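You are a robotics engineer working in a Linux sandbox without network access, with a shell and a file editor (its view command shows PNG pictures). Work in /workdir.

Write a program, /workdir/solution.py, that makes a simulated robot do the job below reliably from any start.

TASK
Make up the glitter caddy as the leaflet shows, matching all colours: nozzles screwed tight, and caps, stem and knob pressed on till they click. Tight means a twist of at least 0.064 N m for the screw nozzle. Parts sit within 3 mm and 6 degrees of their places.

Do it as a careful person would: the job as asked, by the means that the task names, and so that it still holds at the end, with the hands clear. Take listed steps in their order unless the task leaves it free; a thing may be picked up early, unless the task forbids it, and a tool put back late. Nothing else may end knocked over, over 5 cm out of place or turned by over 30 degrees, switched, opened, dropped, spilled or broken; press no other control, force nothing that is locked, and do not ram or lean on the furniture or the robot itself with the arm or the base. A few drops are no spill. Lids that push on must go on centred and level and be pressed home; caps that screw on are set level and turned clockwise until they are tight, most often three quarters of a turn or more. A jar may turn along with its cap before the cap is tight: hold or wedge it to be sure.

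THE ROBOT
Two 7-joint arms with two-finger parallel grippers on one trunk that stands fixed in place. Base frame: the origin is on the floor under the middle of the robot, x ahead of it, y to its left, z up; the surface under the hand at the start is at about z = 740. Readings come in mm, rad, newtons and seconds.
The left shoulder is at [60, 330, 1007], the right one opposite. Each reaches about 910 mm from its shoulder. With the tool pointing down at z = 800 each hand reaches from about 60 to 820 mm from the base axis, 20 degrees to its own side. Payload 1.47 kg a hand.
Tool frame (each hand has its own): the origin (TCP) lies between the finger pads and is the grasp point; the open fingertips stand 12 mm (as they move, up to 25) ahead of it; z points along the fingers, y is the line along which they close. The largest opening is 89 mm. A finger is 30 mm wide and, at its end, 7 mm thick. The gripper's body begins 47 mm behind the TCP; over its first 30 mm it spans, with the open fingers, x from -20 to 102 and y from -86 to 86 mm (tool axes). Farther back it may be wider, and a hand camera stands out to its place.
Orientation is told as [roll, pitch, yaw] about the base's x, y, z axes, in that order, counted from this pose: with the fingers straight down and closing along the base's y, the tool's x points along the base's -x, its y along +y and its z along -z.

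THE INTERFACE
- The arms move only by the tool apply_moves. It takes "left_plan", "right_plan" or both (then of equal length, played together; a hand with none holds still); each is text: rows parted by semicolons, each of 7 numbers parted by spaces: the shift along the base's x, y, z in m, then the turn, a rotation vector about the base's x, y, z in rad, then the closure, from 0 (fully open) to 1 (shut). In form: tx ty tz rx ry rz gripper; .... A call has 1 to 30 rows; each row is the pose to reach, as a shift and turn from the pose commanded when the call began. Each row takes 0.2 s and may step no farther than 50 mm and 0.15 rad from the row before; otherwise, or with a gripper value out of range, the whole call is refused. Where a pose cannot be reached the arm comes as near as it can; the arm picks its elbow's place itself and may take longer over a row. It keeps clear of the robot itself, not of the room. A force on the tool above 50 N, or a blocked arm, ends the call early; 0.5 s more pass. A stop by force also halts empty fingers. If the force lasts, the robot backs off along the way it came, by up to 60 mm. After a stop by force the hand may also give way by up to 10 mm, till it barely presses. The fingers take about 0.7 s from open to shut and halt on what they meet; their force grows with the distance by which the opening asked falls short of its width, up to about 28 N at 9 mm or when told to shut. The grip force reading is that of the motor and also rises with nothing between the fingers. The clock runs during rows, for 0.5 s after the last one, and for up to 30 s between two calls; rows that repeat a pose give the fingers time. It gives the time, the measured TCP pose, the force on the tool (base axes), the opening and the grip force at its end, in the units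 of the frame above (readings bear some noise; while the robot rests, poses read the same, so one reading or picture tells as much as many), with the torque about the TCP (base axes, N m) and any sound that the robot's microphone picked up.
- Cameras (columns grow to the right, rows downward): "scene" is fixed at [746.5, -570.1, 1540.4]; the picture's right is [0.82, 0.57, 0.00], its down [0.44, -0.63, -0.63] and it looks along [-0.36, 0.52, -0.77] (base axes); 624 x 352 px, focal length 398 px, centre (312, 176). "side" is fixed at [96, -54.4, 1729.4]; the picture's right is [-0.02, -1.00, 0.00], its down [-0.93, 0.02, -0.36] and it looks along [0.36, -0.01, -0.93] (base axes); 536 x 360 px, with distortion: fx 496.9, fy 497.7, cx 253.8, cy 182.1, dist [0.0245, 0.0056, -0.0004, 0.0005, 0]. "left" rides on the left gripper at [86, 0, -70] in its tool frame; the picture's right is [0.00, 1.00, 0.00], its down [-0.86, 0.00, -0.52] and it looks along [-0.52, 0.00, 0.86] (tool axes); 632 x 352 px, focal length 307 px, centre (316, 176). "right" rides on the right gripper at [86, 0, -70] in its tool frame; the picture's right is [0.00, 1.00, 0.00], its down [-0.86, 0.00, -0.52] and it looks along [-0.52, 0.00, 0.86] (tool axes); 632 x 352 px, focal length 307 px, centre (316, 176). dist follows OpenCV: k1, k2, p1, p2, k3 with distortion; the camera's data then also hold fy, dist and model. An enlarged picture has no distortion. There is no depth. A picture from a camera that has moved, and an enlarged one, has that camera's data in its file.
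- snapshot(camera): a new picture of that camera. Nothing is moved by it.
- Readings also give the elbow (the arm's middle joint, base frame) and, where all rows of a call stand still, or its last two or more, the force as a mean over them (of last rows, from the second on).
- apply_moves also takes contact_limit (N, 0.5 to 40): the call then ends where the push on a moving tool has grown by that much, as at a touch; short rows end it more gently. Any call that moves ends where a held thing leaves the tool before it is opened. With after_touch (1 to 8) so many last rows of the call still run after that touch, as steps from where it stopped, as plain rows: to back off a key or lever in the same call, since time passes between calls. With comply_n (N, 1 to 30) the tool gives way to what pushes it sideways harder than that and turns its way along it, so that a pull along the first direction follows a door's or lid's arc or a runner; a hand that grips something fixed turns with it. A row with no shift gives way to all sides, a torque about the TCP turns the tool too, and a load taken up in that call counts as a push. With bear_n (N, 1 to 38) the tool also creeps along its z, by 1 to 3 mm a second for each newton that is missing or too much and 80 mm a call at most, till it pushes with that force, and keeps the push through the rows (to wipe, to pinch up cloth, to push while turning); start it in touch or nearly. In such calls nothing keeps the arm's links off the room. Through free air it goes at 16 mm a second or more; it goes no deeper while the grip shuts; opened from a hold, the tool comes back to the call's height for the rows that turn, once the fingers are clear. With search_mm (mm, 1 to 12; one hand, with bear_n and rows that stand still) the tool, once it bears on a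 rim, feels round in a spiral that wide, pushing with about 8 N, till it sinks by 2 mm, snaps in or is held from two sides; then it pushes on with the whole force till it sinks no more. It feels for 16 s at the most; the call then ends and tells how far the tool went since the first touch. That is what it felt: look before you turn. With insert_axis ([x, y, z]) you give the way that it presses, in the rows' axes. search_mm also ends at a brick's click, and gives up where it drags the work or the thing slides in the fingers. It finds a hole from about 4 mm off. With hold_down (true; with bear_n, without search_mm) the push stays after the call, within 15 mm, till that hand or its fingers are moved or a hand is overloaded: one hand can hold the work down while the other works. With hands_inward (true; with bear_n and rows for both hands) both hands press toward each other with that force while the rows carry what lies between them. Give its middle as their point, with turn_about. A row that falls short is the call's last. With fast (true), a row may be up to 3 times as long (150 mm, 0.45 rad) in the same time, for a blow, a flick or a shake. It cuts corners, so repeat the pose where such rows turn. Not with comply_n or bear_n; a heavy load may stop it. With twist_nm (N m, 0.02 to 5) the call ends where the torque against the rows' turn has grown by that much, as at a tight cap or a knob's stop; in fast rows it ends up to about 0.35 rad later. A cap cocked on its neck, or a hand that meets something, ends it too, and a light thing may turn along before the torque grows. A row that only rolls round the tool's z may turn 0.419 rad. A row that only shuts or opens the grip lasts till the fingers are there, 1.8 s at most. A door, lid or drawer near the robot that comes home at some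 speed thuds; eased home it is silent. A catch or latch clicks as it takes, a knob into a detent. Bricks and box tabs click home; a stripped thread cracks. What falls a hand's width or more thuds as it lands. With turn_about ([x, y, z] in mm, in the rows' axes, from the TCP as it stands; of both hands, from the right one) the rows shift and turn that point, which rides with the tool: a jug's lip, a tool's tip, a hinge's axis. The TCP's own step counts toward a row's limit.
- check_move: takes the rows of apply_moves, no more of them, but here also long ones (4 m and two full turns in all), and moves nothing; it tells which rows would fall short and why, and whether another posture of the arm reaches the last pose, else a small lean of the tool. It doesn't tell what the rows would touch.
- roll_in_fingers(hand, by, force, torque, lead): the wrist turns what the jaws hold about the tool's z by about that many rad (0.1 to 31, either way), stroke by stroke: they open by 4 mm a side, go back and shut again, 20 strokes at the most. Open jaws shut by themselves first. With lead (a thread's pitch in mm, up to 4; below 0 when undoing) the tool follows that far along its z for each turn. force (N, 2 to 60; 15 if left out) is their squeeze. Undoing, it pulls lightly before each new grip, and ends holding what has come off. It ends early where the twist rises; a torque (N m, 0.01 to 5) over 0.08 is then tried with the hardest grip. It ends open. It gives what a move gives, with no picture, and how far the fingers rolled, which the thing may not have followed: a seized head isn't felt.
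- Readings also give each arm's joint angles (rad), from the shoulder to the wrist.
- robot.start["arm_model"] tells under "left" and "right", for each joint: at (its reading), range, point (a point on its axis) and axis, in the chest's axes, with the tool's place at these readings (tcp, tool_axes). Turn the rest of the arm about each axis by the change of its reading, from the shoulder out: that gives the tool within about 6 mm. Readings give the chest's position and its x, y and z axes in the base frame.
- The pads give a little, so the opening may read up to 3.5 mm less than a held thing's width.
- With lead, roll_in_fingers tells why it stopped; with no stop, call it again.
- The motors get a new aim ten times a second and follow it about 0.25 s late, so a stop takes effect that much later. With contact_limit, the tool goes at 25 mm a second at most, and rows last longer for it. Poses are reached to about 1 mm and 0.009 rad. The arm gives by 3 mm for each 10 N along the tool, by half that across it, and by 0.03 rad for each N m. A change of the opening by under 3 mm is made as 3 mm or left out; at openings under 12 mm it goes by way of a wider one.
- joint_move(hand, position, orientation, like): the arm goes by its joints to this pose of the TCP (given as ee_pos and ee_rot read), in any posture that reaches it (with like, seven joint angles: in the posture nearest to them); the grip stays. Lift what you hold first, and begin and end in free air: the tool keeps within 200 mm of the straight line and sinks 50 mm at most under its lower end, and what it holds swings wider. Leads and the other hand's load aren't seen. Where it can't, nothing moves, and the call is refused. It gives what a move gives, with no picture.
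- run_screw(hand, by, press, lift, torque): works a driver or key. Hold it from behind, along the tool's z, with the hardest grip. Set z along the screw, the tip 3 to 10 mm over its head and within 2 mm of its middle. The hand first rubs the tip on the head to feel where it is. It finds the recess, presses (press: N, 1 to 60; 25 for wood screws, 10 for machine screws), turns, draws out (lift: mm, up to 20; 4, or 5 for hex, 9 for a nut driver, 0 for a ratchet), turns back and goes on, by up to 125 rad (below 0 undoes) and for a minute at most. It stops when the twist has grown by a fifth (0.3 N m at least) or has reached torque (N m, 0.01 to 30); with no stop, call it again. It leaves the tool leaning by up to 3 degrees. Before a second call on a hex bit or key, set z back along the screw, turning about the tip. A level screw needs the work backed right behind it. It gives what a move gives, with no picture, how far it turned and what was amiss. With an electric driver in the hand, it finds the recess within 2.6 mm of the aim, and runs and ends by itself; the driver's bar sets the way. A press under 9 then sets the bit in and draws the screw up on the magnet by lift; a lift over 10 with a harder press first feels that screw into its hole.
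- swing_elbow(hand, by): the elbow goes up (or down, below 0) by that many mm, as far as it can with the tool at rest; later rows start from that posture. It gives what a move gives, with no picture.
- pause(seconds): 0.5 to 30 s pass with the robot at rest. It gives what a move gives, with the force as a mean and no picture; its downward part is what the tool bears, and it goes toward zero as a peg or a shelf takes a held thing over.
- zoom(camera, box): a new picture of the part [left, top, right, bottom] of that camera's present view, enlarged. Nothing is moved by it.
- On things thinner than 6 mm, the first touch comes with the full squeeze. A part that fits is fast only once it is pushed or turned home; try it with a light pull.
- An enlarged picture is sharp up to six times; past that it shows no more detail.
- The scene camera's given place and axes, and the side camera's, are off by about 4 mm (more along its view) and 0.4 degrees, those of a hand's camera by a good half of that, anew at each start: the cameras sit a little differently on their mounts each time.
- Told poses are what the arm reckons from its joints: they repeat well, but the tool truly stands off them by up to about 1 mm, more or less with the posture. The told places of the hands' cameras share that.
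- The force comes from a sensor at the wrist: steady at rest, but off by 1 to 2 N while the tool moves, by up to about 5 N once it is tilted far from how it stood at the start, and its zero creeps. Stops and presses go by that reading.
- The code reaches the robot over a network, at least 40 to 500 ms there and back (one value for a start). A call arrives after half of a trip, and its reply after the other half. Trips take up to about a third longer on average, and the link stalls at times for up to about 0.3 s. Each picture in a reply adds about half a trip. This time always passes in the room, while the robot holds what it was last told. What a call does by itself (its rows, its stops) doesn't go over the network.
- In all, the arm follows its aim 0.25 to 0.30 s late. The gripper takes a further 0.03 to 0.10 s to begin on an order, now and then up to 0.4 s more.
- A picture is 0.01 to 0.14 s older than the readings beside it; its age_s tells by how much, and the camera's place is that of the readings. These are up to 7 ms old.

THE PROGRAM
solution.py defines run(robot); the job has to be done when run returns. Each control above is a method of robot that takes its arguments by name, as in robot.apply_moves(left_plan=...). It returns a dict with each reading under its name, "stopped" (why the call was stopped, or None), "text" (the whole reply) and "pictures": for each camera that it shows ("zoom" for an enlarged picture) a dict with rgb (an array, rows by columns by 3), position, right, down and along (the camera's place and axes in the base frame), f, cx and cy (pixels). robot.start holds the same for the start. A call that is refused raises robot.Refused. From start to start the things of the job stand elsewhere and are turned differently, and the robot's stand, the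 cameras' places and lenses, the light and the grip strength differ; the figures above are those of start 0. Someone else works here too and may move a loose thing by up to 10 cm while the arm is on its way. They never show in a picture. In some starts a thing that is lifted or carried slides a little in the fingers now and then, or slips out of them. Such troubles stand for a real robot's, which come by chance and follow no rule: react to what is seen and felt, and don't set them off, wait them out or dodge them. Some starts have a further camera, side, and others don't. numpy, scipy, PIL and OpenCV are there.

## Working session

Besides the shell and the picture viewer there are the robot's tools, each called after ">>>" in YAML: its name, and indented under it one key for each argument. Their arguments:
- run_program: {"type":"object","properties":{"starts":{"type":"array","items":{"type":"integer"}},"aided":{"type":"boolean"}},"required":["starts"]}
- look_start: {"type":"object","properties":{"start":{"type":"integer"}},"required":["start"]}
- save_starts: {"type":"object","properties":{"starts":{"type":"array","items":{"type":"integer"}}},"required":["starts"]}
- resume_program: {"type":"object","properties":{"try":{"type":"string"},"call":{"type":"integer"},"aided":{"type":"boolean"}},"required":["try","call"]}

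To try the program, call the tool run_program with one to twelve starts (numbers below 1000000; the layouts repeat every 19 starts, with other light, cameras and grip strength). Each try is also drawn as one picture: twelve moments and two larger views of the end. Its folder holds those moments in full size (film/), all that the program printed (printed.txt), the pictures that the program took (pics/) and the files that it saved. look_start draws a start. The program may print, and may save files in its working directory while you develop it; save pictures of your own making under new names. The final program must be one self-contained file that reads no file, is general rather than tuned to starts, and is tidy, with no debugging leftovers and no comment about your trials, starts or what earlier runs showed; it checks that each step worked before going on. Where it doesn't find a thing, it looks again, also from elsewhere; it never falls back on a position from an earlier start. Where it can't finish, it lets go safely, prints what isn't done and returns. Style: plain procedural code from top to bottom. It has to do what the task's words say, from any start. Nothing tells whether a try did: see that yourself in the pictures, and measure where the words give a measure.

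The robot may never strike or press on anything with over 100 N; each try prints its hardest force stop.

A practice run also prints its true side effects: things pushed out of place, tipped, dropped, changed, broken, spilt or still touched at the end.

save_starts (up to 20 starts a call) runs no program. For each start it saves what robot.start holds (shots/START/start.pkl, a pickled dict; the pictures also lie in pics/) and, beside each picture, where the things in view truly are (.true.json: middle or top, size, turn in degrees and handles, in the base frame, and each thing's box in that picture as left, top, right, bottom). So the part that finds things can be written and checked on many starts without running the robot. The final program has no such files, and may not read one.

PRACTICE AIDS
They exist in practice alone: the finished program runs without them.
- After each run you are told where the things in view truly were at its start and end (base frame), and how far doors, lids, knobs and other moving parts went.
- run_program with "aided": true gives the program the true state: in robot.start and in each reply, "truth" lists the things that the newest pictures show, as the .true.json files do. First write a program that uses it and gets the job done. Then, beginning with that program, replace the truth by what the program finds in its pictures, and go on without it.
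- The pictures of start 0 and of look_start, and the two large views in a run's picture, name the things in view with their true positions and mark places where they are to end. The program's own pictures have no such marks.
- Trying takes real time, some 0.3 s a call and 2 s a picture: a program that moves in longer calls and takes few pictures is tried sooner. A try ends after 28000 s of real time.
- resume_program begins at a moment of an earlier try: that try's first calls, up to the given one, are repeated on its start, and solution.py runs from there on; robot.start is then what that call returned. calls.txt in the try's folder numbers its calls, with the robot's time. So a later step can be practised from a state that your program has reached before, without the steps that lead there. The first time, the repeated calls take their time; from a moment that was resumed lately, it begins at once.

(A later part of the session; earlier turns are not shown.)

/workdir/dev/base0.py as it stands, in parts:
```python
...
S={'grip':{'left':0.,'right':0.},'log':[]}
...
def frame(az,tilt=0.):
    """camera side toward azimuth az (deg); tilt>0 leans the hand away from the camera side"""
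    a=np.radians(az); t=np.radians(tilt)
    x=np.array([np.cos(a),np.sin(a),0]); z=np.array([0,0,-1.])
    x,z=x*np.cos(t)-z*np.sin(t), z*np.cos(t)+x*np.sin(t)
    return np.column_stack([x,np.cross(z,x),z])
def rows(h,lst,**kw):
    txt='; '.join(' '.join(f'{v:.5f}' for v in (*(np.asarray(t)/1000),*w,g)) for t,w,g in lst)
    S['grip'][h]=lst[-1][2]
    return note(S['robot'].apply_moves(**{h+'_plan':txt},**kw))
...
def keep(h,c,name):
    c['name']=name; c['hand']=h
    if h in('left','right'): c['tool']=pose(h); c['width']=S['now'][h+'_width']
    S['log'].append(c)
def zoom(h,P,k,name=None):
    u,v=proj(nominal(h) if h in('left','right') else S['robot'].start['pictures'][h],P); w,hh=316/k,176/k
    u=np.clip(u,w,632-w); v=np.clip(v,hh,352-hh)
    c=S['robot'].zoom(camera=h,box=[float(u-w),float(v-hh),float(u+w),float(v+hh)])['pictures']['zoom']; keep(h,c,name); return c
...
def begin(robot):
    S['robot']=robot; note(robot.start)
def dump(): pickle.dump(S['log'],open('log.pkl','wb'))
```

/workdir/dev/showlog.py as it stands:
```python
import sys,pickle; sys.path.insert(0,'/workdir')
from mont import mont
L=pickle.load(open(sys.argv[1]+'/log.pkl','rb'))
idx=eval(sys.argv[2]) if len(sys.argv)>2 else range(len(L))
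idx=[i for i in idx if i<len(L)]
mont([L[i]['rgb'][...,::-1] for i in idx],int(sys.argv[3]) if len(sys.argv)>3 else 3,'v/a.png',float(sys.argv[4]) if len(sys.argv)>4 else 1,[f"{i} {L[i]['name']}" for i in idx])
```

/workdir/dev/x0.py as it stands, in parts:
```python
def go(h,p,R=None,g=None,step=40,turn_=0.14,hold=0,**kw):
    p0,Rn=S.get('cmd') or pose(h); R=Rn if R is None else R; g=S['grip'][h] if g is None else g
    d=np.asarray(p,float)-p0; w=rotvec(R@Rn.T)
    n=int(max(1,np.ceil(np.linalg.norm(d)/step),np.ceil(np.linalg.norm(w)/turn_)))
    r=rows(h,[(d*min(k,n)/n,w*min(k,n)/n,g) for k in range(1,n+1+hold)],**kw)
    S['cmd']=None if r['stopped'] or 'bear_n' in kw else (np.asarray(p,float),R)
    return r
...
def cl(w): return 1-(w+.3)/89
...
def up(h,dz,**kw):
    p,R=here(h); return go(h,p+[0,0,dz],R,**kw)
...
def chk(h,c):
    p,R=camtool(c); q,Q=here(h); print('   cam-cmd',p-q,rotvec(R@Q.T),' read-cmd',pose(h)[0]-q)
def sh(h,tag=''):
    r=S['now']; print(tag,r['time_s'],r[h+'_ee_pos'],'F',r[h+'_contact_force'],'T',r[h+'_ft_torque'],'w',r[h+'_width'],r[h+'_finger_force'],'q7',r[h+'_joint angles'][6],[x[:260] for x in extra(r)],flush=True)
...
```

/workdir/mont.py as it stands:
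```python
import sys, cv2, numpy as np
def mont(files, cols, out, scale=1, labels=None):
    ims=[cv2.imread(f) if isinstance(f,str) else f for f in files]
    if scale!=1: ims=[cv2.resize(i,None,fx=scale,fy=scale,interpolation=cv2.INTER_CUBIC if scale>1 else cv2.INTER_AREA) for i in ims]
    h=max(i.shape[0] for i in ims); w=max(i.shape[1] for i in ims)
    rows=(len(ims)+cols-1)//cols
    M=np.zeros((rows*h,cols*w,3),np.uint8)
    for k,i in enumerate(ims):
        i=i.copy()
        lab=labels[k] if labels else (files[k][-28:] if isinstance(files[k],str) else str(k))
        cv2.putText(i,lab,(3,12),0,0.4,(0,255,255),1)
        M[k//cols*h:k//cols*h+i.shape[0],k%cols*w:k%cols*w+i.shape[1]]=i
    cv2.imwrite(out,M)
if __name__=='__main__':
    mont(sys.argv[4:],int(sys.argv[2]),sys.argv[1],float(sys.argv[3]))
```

View /workdir/v/a.png

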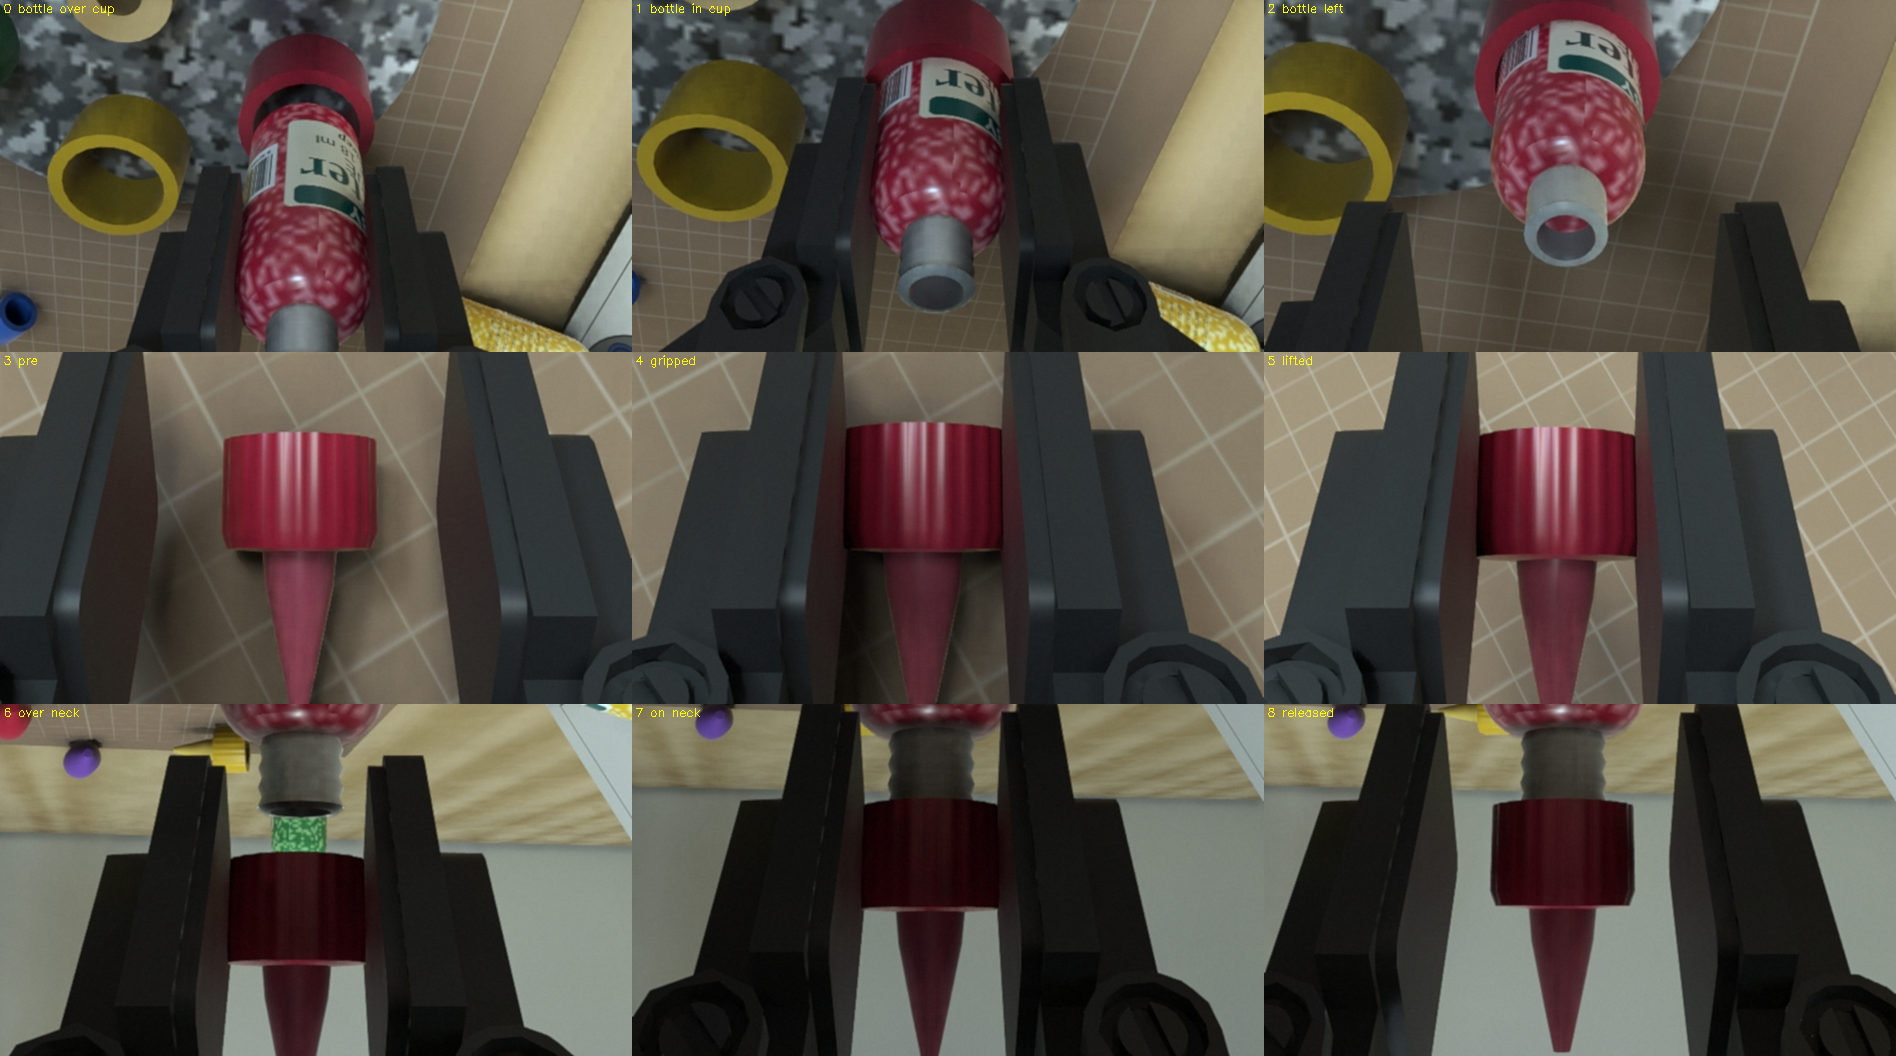

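```bash
cd /workdir; cat > dev/e5.py <<'E'
def run(robot):
    begin(robot); h='left'; S['arms']=ARMS; S['grip'][h]=cl(30)
    N=np.array([539.2,-44.5,820.6])
    up(h,20); R=frame(120); go(h,N+[0,0,90],R); go(h,N+[0,0,45],R,hold=2); chk(h,zoom(h,N+[0,0,0],2.5,'above'))
    go(h,N+[0,0,27.5],R,hold=1); go(h,N+[0,0,27.5],R,g=1); sh(h,'grip'); zoom(h,N+[0,0,-8],2.2,'grip')
    r=rows(h,[(np.zeros(3),np.zeros(3),1)]*5,bear_n=6); sh(h,'bear')
    for k in range(4):
        r=rows(h,[(np.zeros(3),[0,0,-.2*i],1) for i in (1,2,3,4,5,5,5)],bear_n=6,twist_nm=.1); sh(h,f'turn{k}')
        zoom(h,N+[0,0,-8],2.2,f'turn{k}')
        if r['stopped']: break
    dump()
E
python3 -c "
import pickle; print('ARMS=',repr(pickle.load(open('shots/0/start.pkl','rb'))['arm_model']))" > dev/arms.py
cat dev/base0.py dev/arms.py dev/kin0.py dev/x0.py dev/e5.py > solution.py
```

```text
(no output)
```

>>> resume_program:
  try: "006_start0"
  call: 35
  aided: true

```text
start 0: the program ran to its end; ended at 66 s after 16 calls; force stops 0; side effects: gel nozzle red is still touched; picture: runs/007_start0/film.png
truly, at the start (base frame, mm): cup caddy middle [491.0, -16.0, 762.0], turned -90.0 degrees; glitter bottle middle [594.0, 112.0, 777.0], turned -176.0 degrees; glitter bottle middle [639.0, -142.0, 761.0], turned -38.0 degrees; glitter bottle middle [586.0, -334.0, 777.0], turned -15.0 degrees; glitter bottle middle [596.0, 231.0, 777.0], turned -152.0 degrees; glitter bottle middle [548.0, 245.0, 777.0], turned 23.0 degrees; glitter bottle middle [391.0, -214.0, 777.0], turned 105.0 degrees; screw nozzle middle [442.0, 208.0, 756.0], turned 49.0 degrees; nozzle cap middle [466.0, -259.0, 753.0], turned 42.0 degrees; screw nozzle middle [542.0, -295.0, 756.0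], turned 11.0 degrees; nozzle cap middle [481.0, 288.0, 753.0], turned -3.0 degrees; screw nozzle middle [267.0, -128.0, 755.0], turned -151.0 degrees; nozzle cap middle [416.0, -127.0, 753.0], turned 14.0 degrees; screw nozzle middle [396.0, -402.0, 750.0], turned 120.0 degrees; nozzle cap middle [444.0, -167.0, 753.0], turned -99.0 degrees; screw nozzle middle [357.0, -34.0, 756.0], turned 5.0 degrees
truly, at the end (base frame, mm): cup caddy middle [491.0, -16.0, 762.0], turned -90.0 degrees; glitter bottle middle [539.0, -44.0, 790.0], turned 111.0 degrees; glitter bottle middle [639.0, -142.0, 761.0], turned -38.0 degrees; glitter bottle middle [586.0, -334.0, 777.0], turned -15.0 degrees; glitter bottle middle [596.0, 231.0, 777.0], turned -152.0 degrees; glitter bottle middle [548.0, 245.0, 777.0], turned 23.0 degrees; glitter bottle middle [391.0, -214.0, 777.0], turned 105.0 degrees; screw nozzle middle [539.0, -45.0, 835.0], turned -130.0 degrees; nozzle cap middle [466.0, -259.0, 753.0], turned 42.0 degrees; screw nozzle middle [542.0, -295.0, 756.0], turned 11.0 degrees; nozzle cap middle [481.0, 288.0, 753.0], turned -3.0 degrees; screw nozzle middle [267.0, -128.0, 755.0], turned -151.0 degrees; nozzle cap middle [416.0, -127.0, 753.0], turned 14.0 degrees; screw nozzle middle [396.0, -402.0, 750.0], turned 120.0 degrees; nozzle cap middle [444.0, -167.0, 753.0], turned -99.0 degrees; screw nozzle middle [357.0, -34.0, 756.0], turned 5.0 degrees
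   cam-cmd [-0.115  0.111  0.061] [-0.003 -0.002  0.003]  read-cmd [0.  0.3 0.1]
grip 55.8 [539.5, -44.6, 847.9] F [-0.2, 0.1, 0.0] T [-0.03, 0.0, 0.0] w 19.1 28.0 q7 2.712 []
bear 57.6 [539.9, -44.7, 847.8] F [-1.5, 0.9, 5.7] T [-0.03, 0.09, 0.0] w 19.1 28.3 q7 2.709 []
turn0 59.6 [539.9, -44.6, 847.6] F [-1.9, 1.6, 5.0] T [0.01, 0.08, 0.0] w 19.1 27.5 q7 1.782 []
turn1 61.8 [539.6, -44.0, 847.2] F [-2.3, 1.9, 5.7] T [0.09, 0.11, 0.01] w 19.1 28.0 q7 0.852 []
turn2 64.0 [540.0, -43.8, 847.0] F [-1.3, 2.3, 6.9] T [0.1, 0.04, 0.01] w 19.1 28.2 q7 -0.073 []
turn3 66.2 [540.0, -44.0, 846.8] F [-0.9, 1.6, 5.2] T [0.06, 0.07, 0.01] w 19.1 27.8 q7 -0.993 []
```

```bash
cd /workdir; python3 dev/showlog.py runs/007_start0 "range(6)" 3; tail -2 runs/007_start0/calls.txt
```

```text
50 66.2 s apply_moves
51 66.3 s zoom
```

View /workdir/v/a.png

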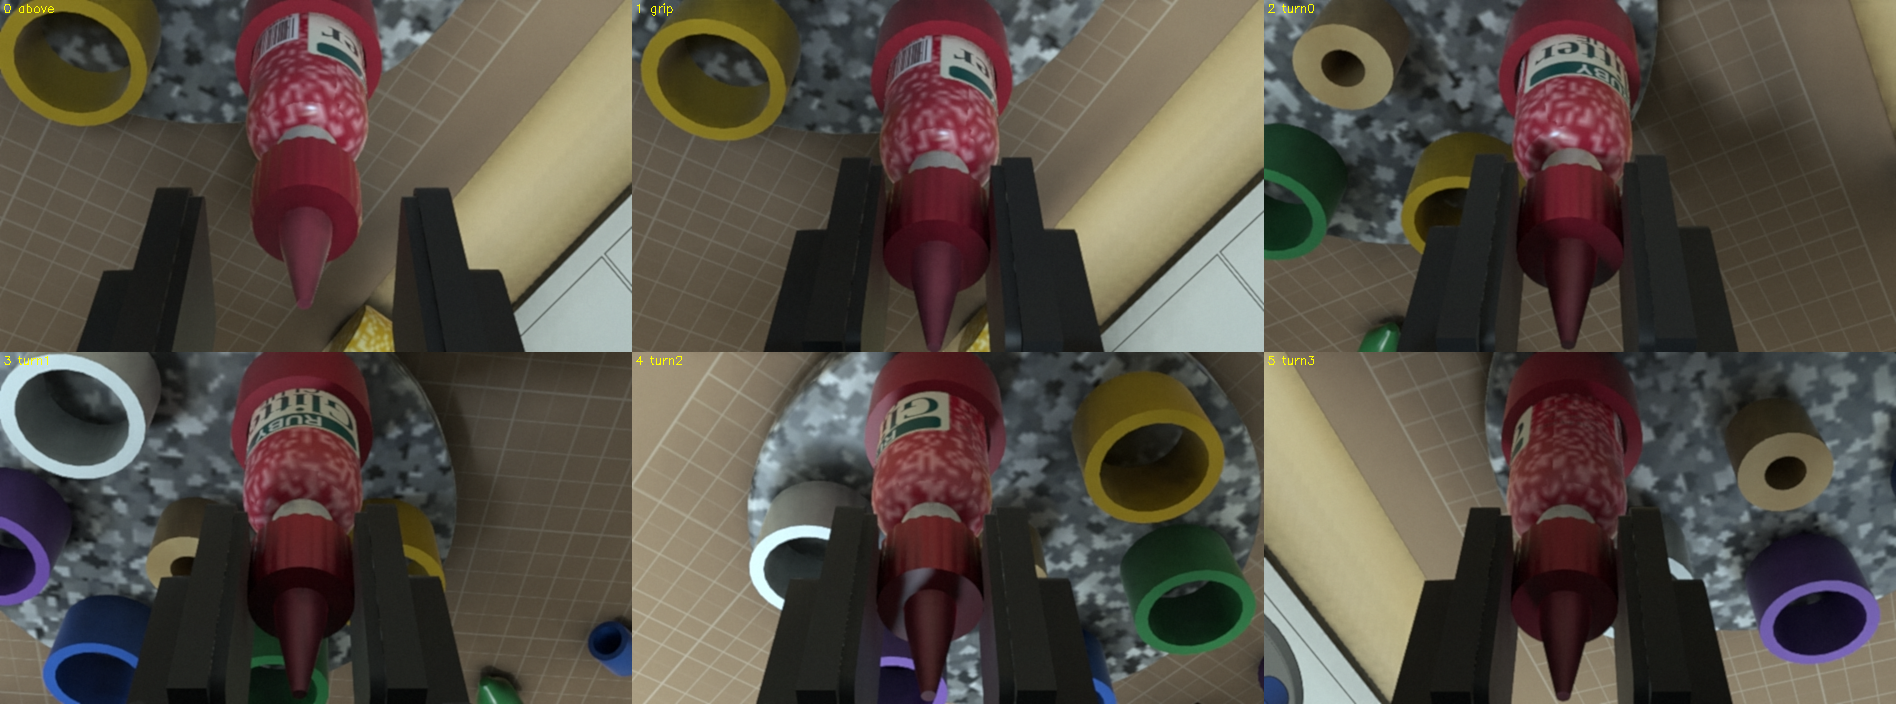

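```bash
cd /workdir; cat > dev/e6.py <<'E'
Z=np.zeros(3)
def tr(r): 
    return [(t['name'],t['centre'],t['yaw'],t['tilt']) for t in r.get('truth',[]) if abs(t['centre'][0]-539)<5 and abs(t['centre'][1]+44)<6]
def run(robot):
    begin(robot); h='left'; S['arms']=ARMS; S['grip'][h]=1
    N=np.array([539.2,-44.5,820.6]); stop=False
    for stroke in range(5):
        rows(h,[(Z,Z,cl(28))]); 
        n=10 if stroke==0 else 12
        rows(h,[(Z,[0,0,.4*i],cl(28)) for i in range(1,n+1)]); rows(h,[(Z,Z,1)]); sh(h,'regrip')
        for k in range(3):
            r=rows(h,[(Z,[0,0,-.2*i],1) for i in range(1,9)],bear_n=10,twist_nm=.08); sh(h,f'turn{stroke}.{k}')
            print('    ',tr(r))
            if r['stopped']: stop=True; break
        r=robot.snapshot(camera=h); print(tr(r)); keep(h,r['pictures'][h],'s')
        if stop: break
    dump()
E
cat dev/base0.py dev/arms.py dev/kin0.py dev/x0.py dev/e6.py > solution.py
```

```text
(no output)
```

>>> resume_program:
  try: "007_start0"
  call: 50
  aided: true

```text
start 0: the program ran to its end; ended at 99 s after 19 calls; force stops 0; side effects: gel bottle red is still touched; picture: runs/008_start0/film.png
truly, at the start (base frame, mm): cup caddy middle [491.0, -16.0, 762.0], turned -90.0 degrees; glitter bottle middle [594.0, 112.0, 777.0], turned -176.0 degrees; glitter bottle middle [639.0, -142.0, 761.0], turned -38.0 degrees; glitter bottle middle [586.0, -334.0, 777.0], turned -15.0 degrees; glitter bottle middle [596.0, 231.0, 777.0], turned -152.0 degrees; glitter bottle middle [548.0, 245.0, 777.0], turned 23.0 degrees; glitter bottle middle [391.0, -214.0, 777.0], turned 105.0 degrees; screw nozzle middle [442.0, 208.0, 756.0], turned 49.0 degrees; nozzle cap middle [466.0, -259.0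, 753.0], turned 42.0 degrees; screw nozzle middle [542.0, -295.0, 756.0], turned 11.0 degrees; nozzle cap middle [481.0, 288.0, 753.0], turned -3.0 degrees; screw nozzle middle [267.0, -128.0, 755.0], turned -151.0 degrees; nozzle cap middle [416.0, -127.0, 753.0], turned 14.0 degrees; screw nozzle middle [396.0, -402.0, 750.0], turned 120.0 degrees; nozzle cap middle [444.0, -167.0, 753.0], turned -99.0 degrees; screw nozzle middle [357.0, -34.0, 756.0], turned 5.0 degrees
truly, at the end (base frame, mm): cup caddy middle [491.0, -16.0, 762.0], turned -90.0 degrees; glitter bottle middle [539.0, -44.0, 790.0], turned 79.0 degrees; glitter bottle middle [639.0, -142.0, 761.0], turned -38.0 degrees; glitter bottle middle [586.0, -334.0, 777.0], turned -15.0 degrees; glitter bottle middle [596.0, 231.0, 777.0], turned -152.0 degrees; glitter bottle middle [548.0, 245.0, 777.0], turned 23.0 degrees; glitter bottle middle [391.0, -214.0, 777.0], turned 105.0 degrees; screw nozzle middle [540.0, -44.0, 833.0], turned 14.0 degrees; nozzle cap middle [468.0, -259.0, 753.0], turned -12.0 degrees; screw nozzle middle [542.0, -297.0, 756.0], turned -72.0 degrees; nozzle cap middle [482.0, 291.0, 753.0], turned 76.0 degrees; screw nozzle middle [267.0, -128.0, 755.0], turned -151.0 degrees; nozzle cap middle [418.0, -129.0, 753.0], turned -53.0 degrees; screw nozzle middle [396.0, -402.0, 750.0], turned 120.0 degrees; nozzle cap middle [446.0, -169.0, 753.0], turned -39.0 degrees; screw nozzle middle [357.0, -36.0, 756.0], turned -81.0 degrees
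regrip 71.4 [539.3, -45.0, 843.7] F [0.0, 0.1, 0.1] T [-0.04, -0.02, 0.01] w 19.1 28.3 q7 2.688 []
turn0.0 73.6 [539.5, -44.6, 842.8] F [-4.4, 4.1, 11.1] T [0.1, 0.19, 0.01] w 19.1 27.7 q7 1.206 []
     [('glitter bottle', [539.0, -44.0, 790.0], 106.0, 1), ('screw nozzle', [540.0, -45.0, 835.0], 138.0, 0)]
turn0.1 75.8 [539.9, -44.2, 842.4] F [-3.3, 4.1, 10.9] T [0.14, 0.15, 0.01] w 19.1 28.0 q7 -0.267 []
     [('glitter bottle', [539.0, -45.0, 790.0], 106.0, 1), ('screw nozzle', [540.0, -46.0, 834.0], 46.0, 1)]
turn0.2 78.1 [540.2, -44.9, 841.8] F [-2.4, 2.7, 9.0] T [0.08, 0.21, 0.02] w 19.1 27.7 q7 -1.744 []
     [('glitter bottle', [539.0, -45.0, 790.0], 104.0, 1), ('screw nozzle', [539.0, -46.0, 834.0], -46.0, 1)]
[('glitter bottle', [539.0, -45.0, 790.0], 104.0, 1), ('screw nozzle', [539.0, -46.0, 834.0], -46.0, 1)]
regrip 83.9 [539.8, -45.0, 835.9] F [-0.2, 0.2, 0.1] T [-0.04, -0.01, 0.0] w 19.1 27.6 q7 2.66 []
turn1.0 86.5 [539.6, -45.1, 835.1] F [-4.4, 4.0, 9.3] T [0.06, 0.14, 0.01] w 19.1 28.0 q7 1.189 []
     [('glitter bottle', [539.0, -45.0, 790.0], 104.0, 1), ('screw nozzle', [540.0, -45.0, 834.0], -139.0, 1)]
turn1.1 89.0 [540.2, -45.2, 834.6] F [-3.0, 2.5, 8.4] T [0.05, 0.12, 0.01] w 19.1 27.7 q7 -0.279 []
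     [('glitter bottle', [539.0, -45.0, 790.0], 103.0, 3), ('screw nozzle', [540.0, -47.0, 833.0], 129.0, 3)]
turn1.2 91.2 [540.3, -44.9, 834.0] F [-2.1, 2.6, 8.6] T [0.05, 0.11, 0.01] w 19.1 28.3 q7 -1.751 []
     [('glitter bottle', [539.0, -45.0, 790.0], 101.0, 2), ('screw nozzle', [539.0, -46.0, 833.0], 36.0, 2)]
[('glitter bottle', [539.0, -45.0, 790.0], 101.0, 2), ('screw nozzle', [539.0, -46.0, 833.0], 36.0, 2)]
regrip 97.0 [539.3, -44.4, 827.0] F [-0.1, 0.2, 0.0] T [-0.02, -0.01, 0.0] w 24.6 27.8 q7 2.646 []
turn2.0 98.3 [540.5, -44.3, 827.1] F [-0.5, -0.2, 0.1] T [-0.06, -0.02, -0.01] w 24.2 27.6 q7 2.29 ['stopped in row 4 (left hand): the torque grew by the amount asked; the commanded pose is now the measured one']
     [('glitter bottle', [539.0, -44.0, 790.0], 79.0, 1), ('screw nozzle', [540.0, -44.0, 833.0], 14.0, 1)]
[('glitter bottle', [539.0, -44.0, 790.0], 79.0, 1), ('screw nozzle', [540.0, -44.0, 833.0], 14.0, 1)]
```

```bash
cd /workdir; tail -8 runs/008_start0/calls.txt; cat > dev/e7.py <<'E'
Z=np.zeros(3)
def tr(r): 
    return [(t['centre'],t['yaw'],t['tilt']) for t in r.get('truth',[]) if abs(t['centre'][0]-539)<5 and abs(t['centre'][1]+44)<6]
def run(robot):
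    begin(robot); h='left'; S['arms']=ARMS; S['grip'][h]=1
    stop=False; z=844.5; F=10
    for stroke in range(4):
        rows(h,[([0,0,.6*F],Z,1),([0,0,.6*F+4],Z,cl(28))]+[([0,0,.6*F+4],[0,0,.4*i],cl(28)) for i in range(1,13)]); sh(h,'back')
        S['cmd']=None; go(h,[538.9,-43.6,z],frame(120)); go(h,[538.9,-43.6,z],g=1); sh(h,'regrip'); F=15
        for k in range(6):
            r=rows(h,[(Z,[0,0,-.1*i],1) for i in range(1,9)],bear_n=F,twist_nm=.07); sh(h,f'turn{stroke}.{k}')
            print('    ',tr(r))
            if r['stopped']: stop=True; break
        z-=1.1
        if stop: break
    for k in range(8):
        r=rows(h,[(Z,[0,0,-.05],1)]*3,bear_n=F); sh(h,f'more{k}'); print('    ',tr(r))
    zoom(h,[539,-44,815],2.2,'end')
    dump()
E
cat dev/base0.py dev/arms.py dev/kin0.py dev/x0.py dev/e7.py > solution.py
```

```text
62 89.0 s apply_moves
63 91.2 s apply_moves
64 91.3 s snapshot
65 92.8 s apply_moves
66 96.0 s apply_moves
67 97.0 s apply_moves
68 98.3 s apply_moves
69 98.4 s snapshot
```

>>> resume_program:
  try: "008_start0"
  call: 64
  aided: true

```text
start 0: the program ran to its end; ended at 178 s after 45 calls; force stops 0; side effects: gel nozzle red is still touched; picture: runs/009_start0/film.png
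truly, at the start (base frame, mm): cup caddy middle [491.0, -16.0, 762.0], turned -90.0 degrees; glitter bottle middle [594.0, 112.0, 777.0], turned -176.0 degrees; glitter bottle middle [639.0, -142.0, 761.0], turned -38.0 degrees; glitter bottle middle [586.0, -334.0, 777.0], turned -15.0 degrees; glitter bottle middle [596.0, 231.0, 777.0], turned -152.0 degrees; glitter bottle middle [548.0, 245.0, 777.0], turned 23.0 degrees; glitter bottle middle [391.0, -214.0, 777.0], turned 105.0 degrees; screw nozzle middle [442.0, 208.0, 756.0], turned 49.0 degrees; nozzle cap middle [466.0, -259.0, 753.0], turned 42.0 degrees; screw nozzle middle [542.0, -295.0, 756.0], turned 11.0 degrees; nozzle cap middle [481.0, 288.0, 753.0], turned -3.0 degrees; screw nozzle middle [267.0, -128.0, 755.0], turned -151.0 degrees; nozzle cap middle [416.0, -127.0, 753.0], turned 14.0 degrees; screw nozzle middle [396.0, -402.0, 750.0], turned 120.0 degrees; nozzle cap middle [444.0, -167.0, 753.0], turned -99.0 degrees; screw nozzle middle [357.0, -34.0, 756.0], turned 5.0 degrees
truly, at the end (base frame, mm): cup caddy middle [491.0, -17.0, 762.0], turned -90.0 degrees; glitter bottle middle [540.0, -45.0, 790.0], turned 92.0 degrees; glitter bottle middle [639.0, -142.0, 761.0], turned -37.0 degrees; glitter bottle middle [586.0, -334.0, 777.0], turned -15.0 degrees; glitter bottle middle [596.0, 231.0, 777.0], turned -152.0 degrees; glitter bottle middle [548.0, 245.0, 777.0], turned 23.0 degrees; glitter bottle middle [391.0, -214.0, 777.0], turned 105.0 degrees; screw nozzle middle [540.0, -45.0, 827.0], turned -6.0 degrees; nozzle cap middle [468.0, -259.0, 753.0], turned -12.0 degrees; screw nozzle middle [541.0, -292.0, 756.0], turned 100.0 degrees; nozzle cap middle [482.0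, 291.0, 753.0], turned 76.0 degrees; screw nozzle middle [267.0, -128.0, 755.0], turned -151.0 degrees; nozzle cap middle [418.0, -129.0, 753.0], turned -53.0 degrees; screw nozzle middle [396.0, -402.0, 750.0], turned 120.0 degrees; nozzle cap middle [446.0, -169.0, 753.0], turned -39.0 degrees; screw nozzle middle [357.0, -31.0, 756.0], turned 91.0 degrees
2, 0.0] T [-0.03, -0.02, 0.0] w 19.1 27.3 q7 2.653 []
turn3.0 156.6 [540.5, -44.4, 841.2] F [-2.7, 3.2, 14.0] T [-0.03, 0.11, 0.01] w 19.1 28.2 q7 1.915 []
     [([539.0, -45.0, 790.0], 95.0, 1), ([540.0, -46.0, 829.0], -117.0, 2)]
turn3.1 158.8 [541.2, -44.3, 840.7] F [-3.1, 3.3, 15.1] T [0.05, 0.12, 0.01] w 19.1 28.0 q7 1.183 []
     [([540.0, -45.0, 790.0], 94.0, 1), ([540.0, -45.0, 828.0], -162.0, 1)]
turn3.2 161.1 [541.2, -44.8, 840.3] F [-1.9, 2.1, 14.1] T [-0.01, 0.0, 0.01] w 19.1 28.3 q7 0.445 []
     [([540.0, -45.0, 790.0], 94.0, 0), ([540.0, -45.0, 828.0], 153.0, 1)]
turn3.3 163.3 [540.7, -45.4, 839.7] F [-3.5, 3.3, 15.3] T [0.02, 0.04, 0.01] w 19.1 28.2 q7 -0.297 []
     [([540.0, -45.0, 790.0], 94.0, 0), ([540.0, -45.0, 828.0], 107.0, 0)]
turn3.4 165.6 [539.8, -45.5, 839.2] F [-3.9, 3.8, 15.2] T [-0.01, 0.14, 0.02] w 19.1 28.0 q7 -1.026 []
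     [([540.0, -45.0, 790.0], 93.0, 0), ([540.0, -45.0, 828.0], 62.0, 0)]
turn3.5 167.8 [539.3, -45.0, 838.9] F [-3.6, 3.2, 15.2] T [0.02, 0.08, 0.01] w 19.1 28.0 q7 -1.765 []
     [([540.0, -45.0, 790.0], 93.0, 1), ([540.0, -45.0, 827.0], 16.0, 1)]
more0 169.2 [539.7, -45.0, 839.1] F [-4.3, 4.2, 16.4] T [0.11, 0.08, 0.01] w 19.1 27.7 q7 -1.813 []
     [([540.0, -45.0, 790.0], 93.0, 1), ([540.0, -45.0, 827.0], 13.0, 1)]
more1 170.5 [539.4, -44.8, 839.0] F [-3.5, 3.5, 13.9] T [0.04, 0.1, 0.01] w 19.1 28.3 q7 -1.857 []
     [([540.0, -45.0, 790.0], 93.0, 0), ([540.0, -45.0, 827.0], 10.0, 0)]
more2 171.7 [539.5, -44.9, 839.0] F [-3.8, 3.3, 14.5] T [0.03, 0.1, 0.0] w 19.1 28.0 q7 -1.904 []
     [([540.0, -45.0, 790.0], 93.0, 1), ([540.0, -45.0, 827.0], 7.0, 1)]
more3 173.0 [539.7, -44.9, 839.0] F [-3.4, 3.4, 14.6] T [0.06, 0.05, 0.01] w 19.1 27.8 q7 -1.948 []
     [([540.0, -45.0, 790.0], 93.0, 1), ([540.0, -45.0, 827.0], 5.0, 1)]
more4 174.2 [539.8, -44.8, 839.0] F [-3.4, 4.0, 15.5] T [0.07, 0.03, 0.01] w 19.1 27.5 q7 -1.997 []
     [([540.0, -45.0, 790.0], 93.0, 1), ([540.0, -45.0, 827.0], 2.0, 1)]
more5 175.4 [539.7, -45.1, 838.9] F [-4.3, 4.6, 15.6] T [0.14, 0.08, 0.01] w 19.1 27.5 q7 -2.042 []
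     [([540.0, -45.0, 790.0], 92.0, 1), ([540.0, -45.0, 827.0], -1.0, 1)]
more6 176.7 [539.8, -45.0, 838.9] F [-4.3, 4.2, 15.7] T [0.09, 0.09, 0.01] w 19.1 27.8 q7 -2.089 []
     [([540.0, -45.0, 790.0], 92.0, 1), ([540.0, -45.0, 827.0], -4.0, 1)]
more7 177.9 [539.7, -44.9, 838.8] F [-4.6, 4.4, 15.7] T [0.09, 0.1, 0.01] w 19.1 27.5 q7 -2.128 []
     [([540.0, -45.0, 790.0], 92.0, 1), ([540.0, -45.0, 827.0], -6.0, 1)]
```

```bash
cd /workdir; ls; ls dev runs; cat dev/base0.py dev/kin0.py dev/x0.py
```

```text
dev
mont.py
pics
runs
shots
solution.py
start0
v
dev:
arms.py
base0.py
cal1.py
cal2.py
e1.py
e2.py
e3.py
e4.py
e5.py
e6.py
e7.py
fit0.py
k.py
kin0.py
mount0.npy
ortho.py
showlog.py
x0.py

runs:
002_start2
003_start0
004_start0
005_start1
005_start11
005_start12
005_start17
006_start0
007_start0
008_start0
009_start0
import numpy as np, cv2, pickle
from scipy.spatial.transform import Rotation as Ro
np.set_printoptions(precision=3,suppress=True,linewidth=200)
R0=np.diag([-1.,1,-1])
S={'grip':{'left':0.,'right':0.},'log':[]}
def unit(v):
    v=np.asarray(v,float); return v/np.linalg.norm(v)
def note(r):
    if 'left_ee_pos' in r: S['now']=r
    return r
def pose(h):
    r=S['now']; return np.array(r[h+'_ee_pos']), Ro.from_euler('xyz',r[h+'_ee_rot']).as_matrix()@R0
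def frame(az,tilt=0.):
    """camera side toward azimuth az (deg); tilt>0 leans the hand away from the camera side"""
    a=np.radians(az); t=np.radians(tilt)
    x=np.array([np.cos(a),np.sin(a),0]); z=np.array([0,0,-1.])
    x,z=x*np.cos(t)-z*np.sin(t), z*np.cos(t)+x*np.sin(t)
    return np.column_stack([x,np.cross(z,x),z])
def rows(h,lst,**kw):
    txt='; '.join(' '.join(f'{v:.5f}' for v in (*(np.asarray(t)/1000),*w,g)) for t,w,g in lst)
    S['grip'][h]=lst[-1][2]
    return note(S['robot'].apply_moves(**{h+'_plan':txt},**kw))
def move(h,p,R=None,g=None,step=40,turn=0.14,hold=0,**kw):
    p0,Rn=pose(h); R=Rn if R is None else R; g=S['grip'][h] if g is None else g
    d=np.asarray(p,float)-p0; w=Ro.from_matrix(R@Rn.T).as_rotvec()
    n=int(max(1,np.ceil(np.linalg.norm(d)/step),np.ceil(np.linalg.norm(w)/turn)))
    return rows(h,[(d*min(k,n)/n,w*min(k,n)/n,g) for k in range(1,n+1+hold)],**kw)
def shift(h,d,g=None,step=40,hold=0,**kw):
    g=S['grip'][h] if g is None else g; d=np.asarray(d,float)
    n=int(max(1,np.ceil(np.linalg.norm(d)/step)))
    return rows(h,[(d*min(k,n)/n,np.zeros(3),g) for k in range(1,n+1+hold)],**kw)
def grip(h,g): return rows(h,[(np.zeros(3),np.zeros(3),g)])
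def proj(c,P):
    d=np.asarray(P,float)-c['position']; z=d@c['along']
    return np.stack([c['cx']+c['f']*(d@c['right'])/z,c['cy']+c['f']*(d@c['down'])/z],-1)
def nominal(h):
    p,R=pose(h)
    return dict(position=p+R@[85.6,0,-70],right=R[:,1],down=R@[-.856,0,-.517],along=R@[-.517,0,.856],f=307.3,cx=316,cy=176)
def snap(h,name=None):
    c=S['robot'].snapshot(camera=h)['pictures'][h]; keep(h,c,name); return c
def keep(h,c,name):
    c['name']=name; c['hand']=h
    if h in('left','right'): c['tool']=pose(h); c['width']=S['now'][h+'_width']
    S['log'].append(c)
def zoom(h,P,k,name=None):
    u,v=proj(nominal(h) if h in('left','right') else S['robot'].start['pictures'][h],P); w,hh=316/k,176/k
    u=np.clip(u,w,632-w); v=np.clip(v,hh,352-hh)
    c=S['robot'].zoom(camera=h,box=[float(u-w),float(v-hh),float(u+w),float(v+hh)])['pictures']['zoom']; keep(h,c,name); return c
def aim(h,P,az,dist,tilt=0.):
    R=frame(az,tilt); return np.asarray(P,float)-R@(np.array([85.6,0,-70])+dist*np.array([-.517,0,.856])),R
def show(h,tag=''):
    r=S['now']; print(tag,r['time_s'],r[h+'_ee_pos'],r[h+'_ee_rot'],'F',r[h+'_contact_force'],'T',r[h+'_ft_torque'],'w',r[h+'_width'],r[h+'_finger_force'],'q',r[h+'_joint angles'],r['stopped'],extra(r))
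def extra(r):
    return [l for l in r['text'].split('\n') if not l.startswith(('left_','right_','chest','time_s','left joints','right joints'))]
def begin(robot):
    S['robot']=robot; note(robot.start)
def dump(): pickle.dump(S['log'],open('log.pkl','wb'))
def turn(w):
    return cv2.Rodrigues(np.asarray(w,float))[0]
def rotvec(R):
    return Ro.from_matrix(R).as_rotvec()
def forward(hand,q):
    m=S['robot'].start['arm_model'][hand] if 'arms' not in S else S['arms'][hand]
    R,t,pts,axes=np.eye(3),np.array([0,0,1007.]),[],[]
    for point,axis,angle in zip(np.array(m['point']),np.array(m['axis']),np.asarray(q)-m['at']):
        pts.append(R@point+t); axes.append(R@axis)
        R=R@turn(axis*angle); t=pts[-1]-R@point
    return R@m['tcp']+t,R@np.array(m['tool_axes']).T,np.array(pts),np.array(axes)
LO=np.array([-3.05,-2.02,-3.05,-.05,-3.05,-1.65,-3.05]); HI=np.array([3.05,2.05,3.05,3.15,3.05,3.1,3.05])
def solve(hand,p,R,q,steps=40):
    q=np.array(q,float)
    for _ in range(steps):
        tcp,Q,pts,axes=forward(hand,q)
        err=np.r_[(p-tcp)/300,cv2.Rodrigues(R@Q.T)[0].ravel()]
        J=np.vstack([np.cross(axes,tcp-pts).T/300,axes.T])
        inv=J.T@np.linalg.inv(J@J.T+1e-3*np.eye(6))
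        pull=-q*[0,0,.5,0,.1,0,0]+np.maximum(LO+.6-q,0)-np.maximum(q-HI+.6,0)
        null=np.linalg.svd(J)[2][-1]
        dq=inv@err+null*(null@pull)
        q=np.clip(q+dq/max(1,np.abs(dq).max()/.4),LO+.1,HI-.1)
        if np.abs(dq).max()<.003: break
    return q,np.linalg.norm(err)<.01
def posture(hand,p,R):
    side=1 if hand=='left' else -1
    out=np.arctan2(p[1]-330*side,p[0]-60)
    y=R[:,1]; phi=(np.arctan2(y[1],y[0])+np.pi/2-out+np.pi)%(2*np.pi)-np.pi
    return solve(hand,np.asarray(p,float),R,[-side*out,0,0,2,0,1.1,side*phi])
def euler(R): return Ro.from_matrix(R@R0).as_euler('xyz')
def jmove(h,p,R):
    q,ok=posture(h,p,R)
    r=note(S['robot'].joint_move(hand=h,position=[float(v) for v in p],orientation=[float(v) for v in euler(R)],like=[float(v) for v in q]))
    return q,ok
def go(h,p,R=None,g=None,step=40,turn_=0.14,hold=0,**kw):
    p0,Rn=S.get('cmd') or pose(h); R=Rn if R is None else R; g=S['grip'][h] if g is None else g
    d=np.asarray(p,float)-p0; w=rotvec(R@Rn.T)
    n=int(max(1,np.ceil(np.linalg.norm(d)/step),np.ceil(np.linalg.norm(w)/turn_)))
    r=rows(h,[(d*min(k,n)/n,w*min(k,n)/n,g) for k in range(1,n+1+hold)],**kw)
    S['cmd']=None if r['stopped'] or 'bear_n' in kw else (np.asarray(p,float),R)
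    return r
def jgo(h,p,R):
    jmove(h,p,R); S['cmd']=(np.asarray(p,float),R)
def cl(w): return 1-(w+.3)/89
def here(h): return S.get('cmd') or pose(h)
def up(h,dz,**kw):
    p,R=here(h); return go(h,p+[0,0,dz],R,**kw)
def camtool(c):
    M=np.column_stack([c['right'],c['down'],c['along']]); N=np.array([[0,-.8558,-.5173],[1,0,0],[0,-.5173,.8558]])
    R=Ro.from_matrix(M@N.T).as_matrix(); return c['position']-R@[85.7,-.05,-70.38],R
def chk(h,c):
    p,R=camtool(c); q,Q=here(h); print('   cam-cmd',p-q,rotvec(R@Q.T),' read-cmd',pose(h)[0]-q)
def sh(h,tag=''):
    r=S['now']; print(tag,r['time_s'],r[h+'_ee_pos'],'F',r[h+'_contact_force'],'T',r[h+'_ft_torque'],'w',r[h+'_width'],r[h+'_finger_force'],'q7',r[h+'_joint angles'][6],[x[:260] for x in extra(r)],flush=True)
UP=np.array([0,0,1.])
```

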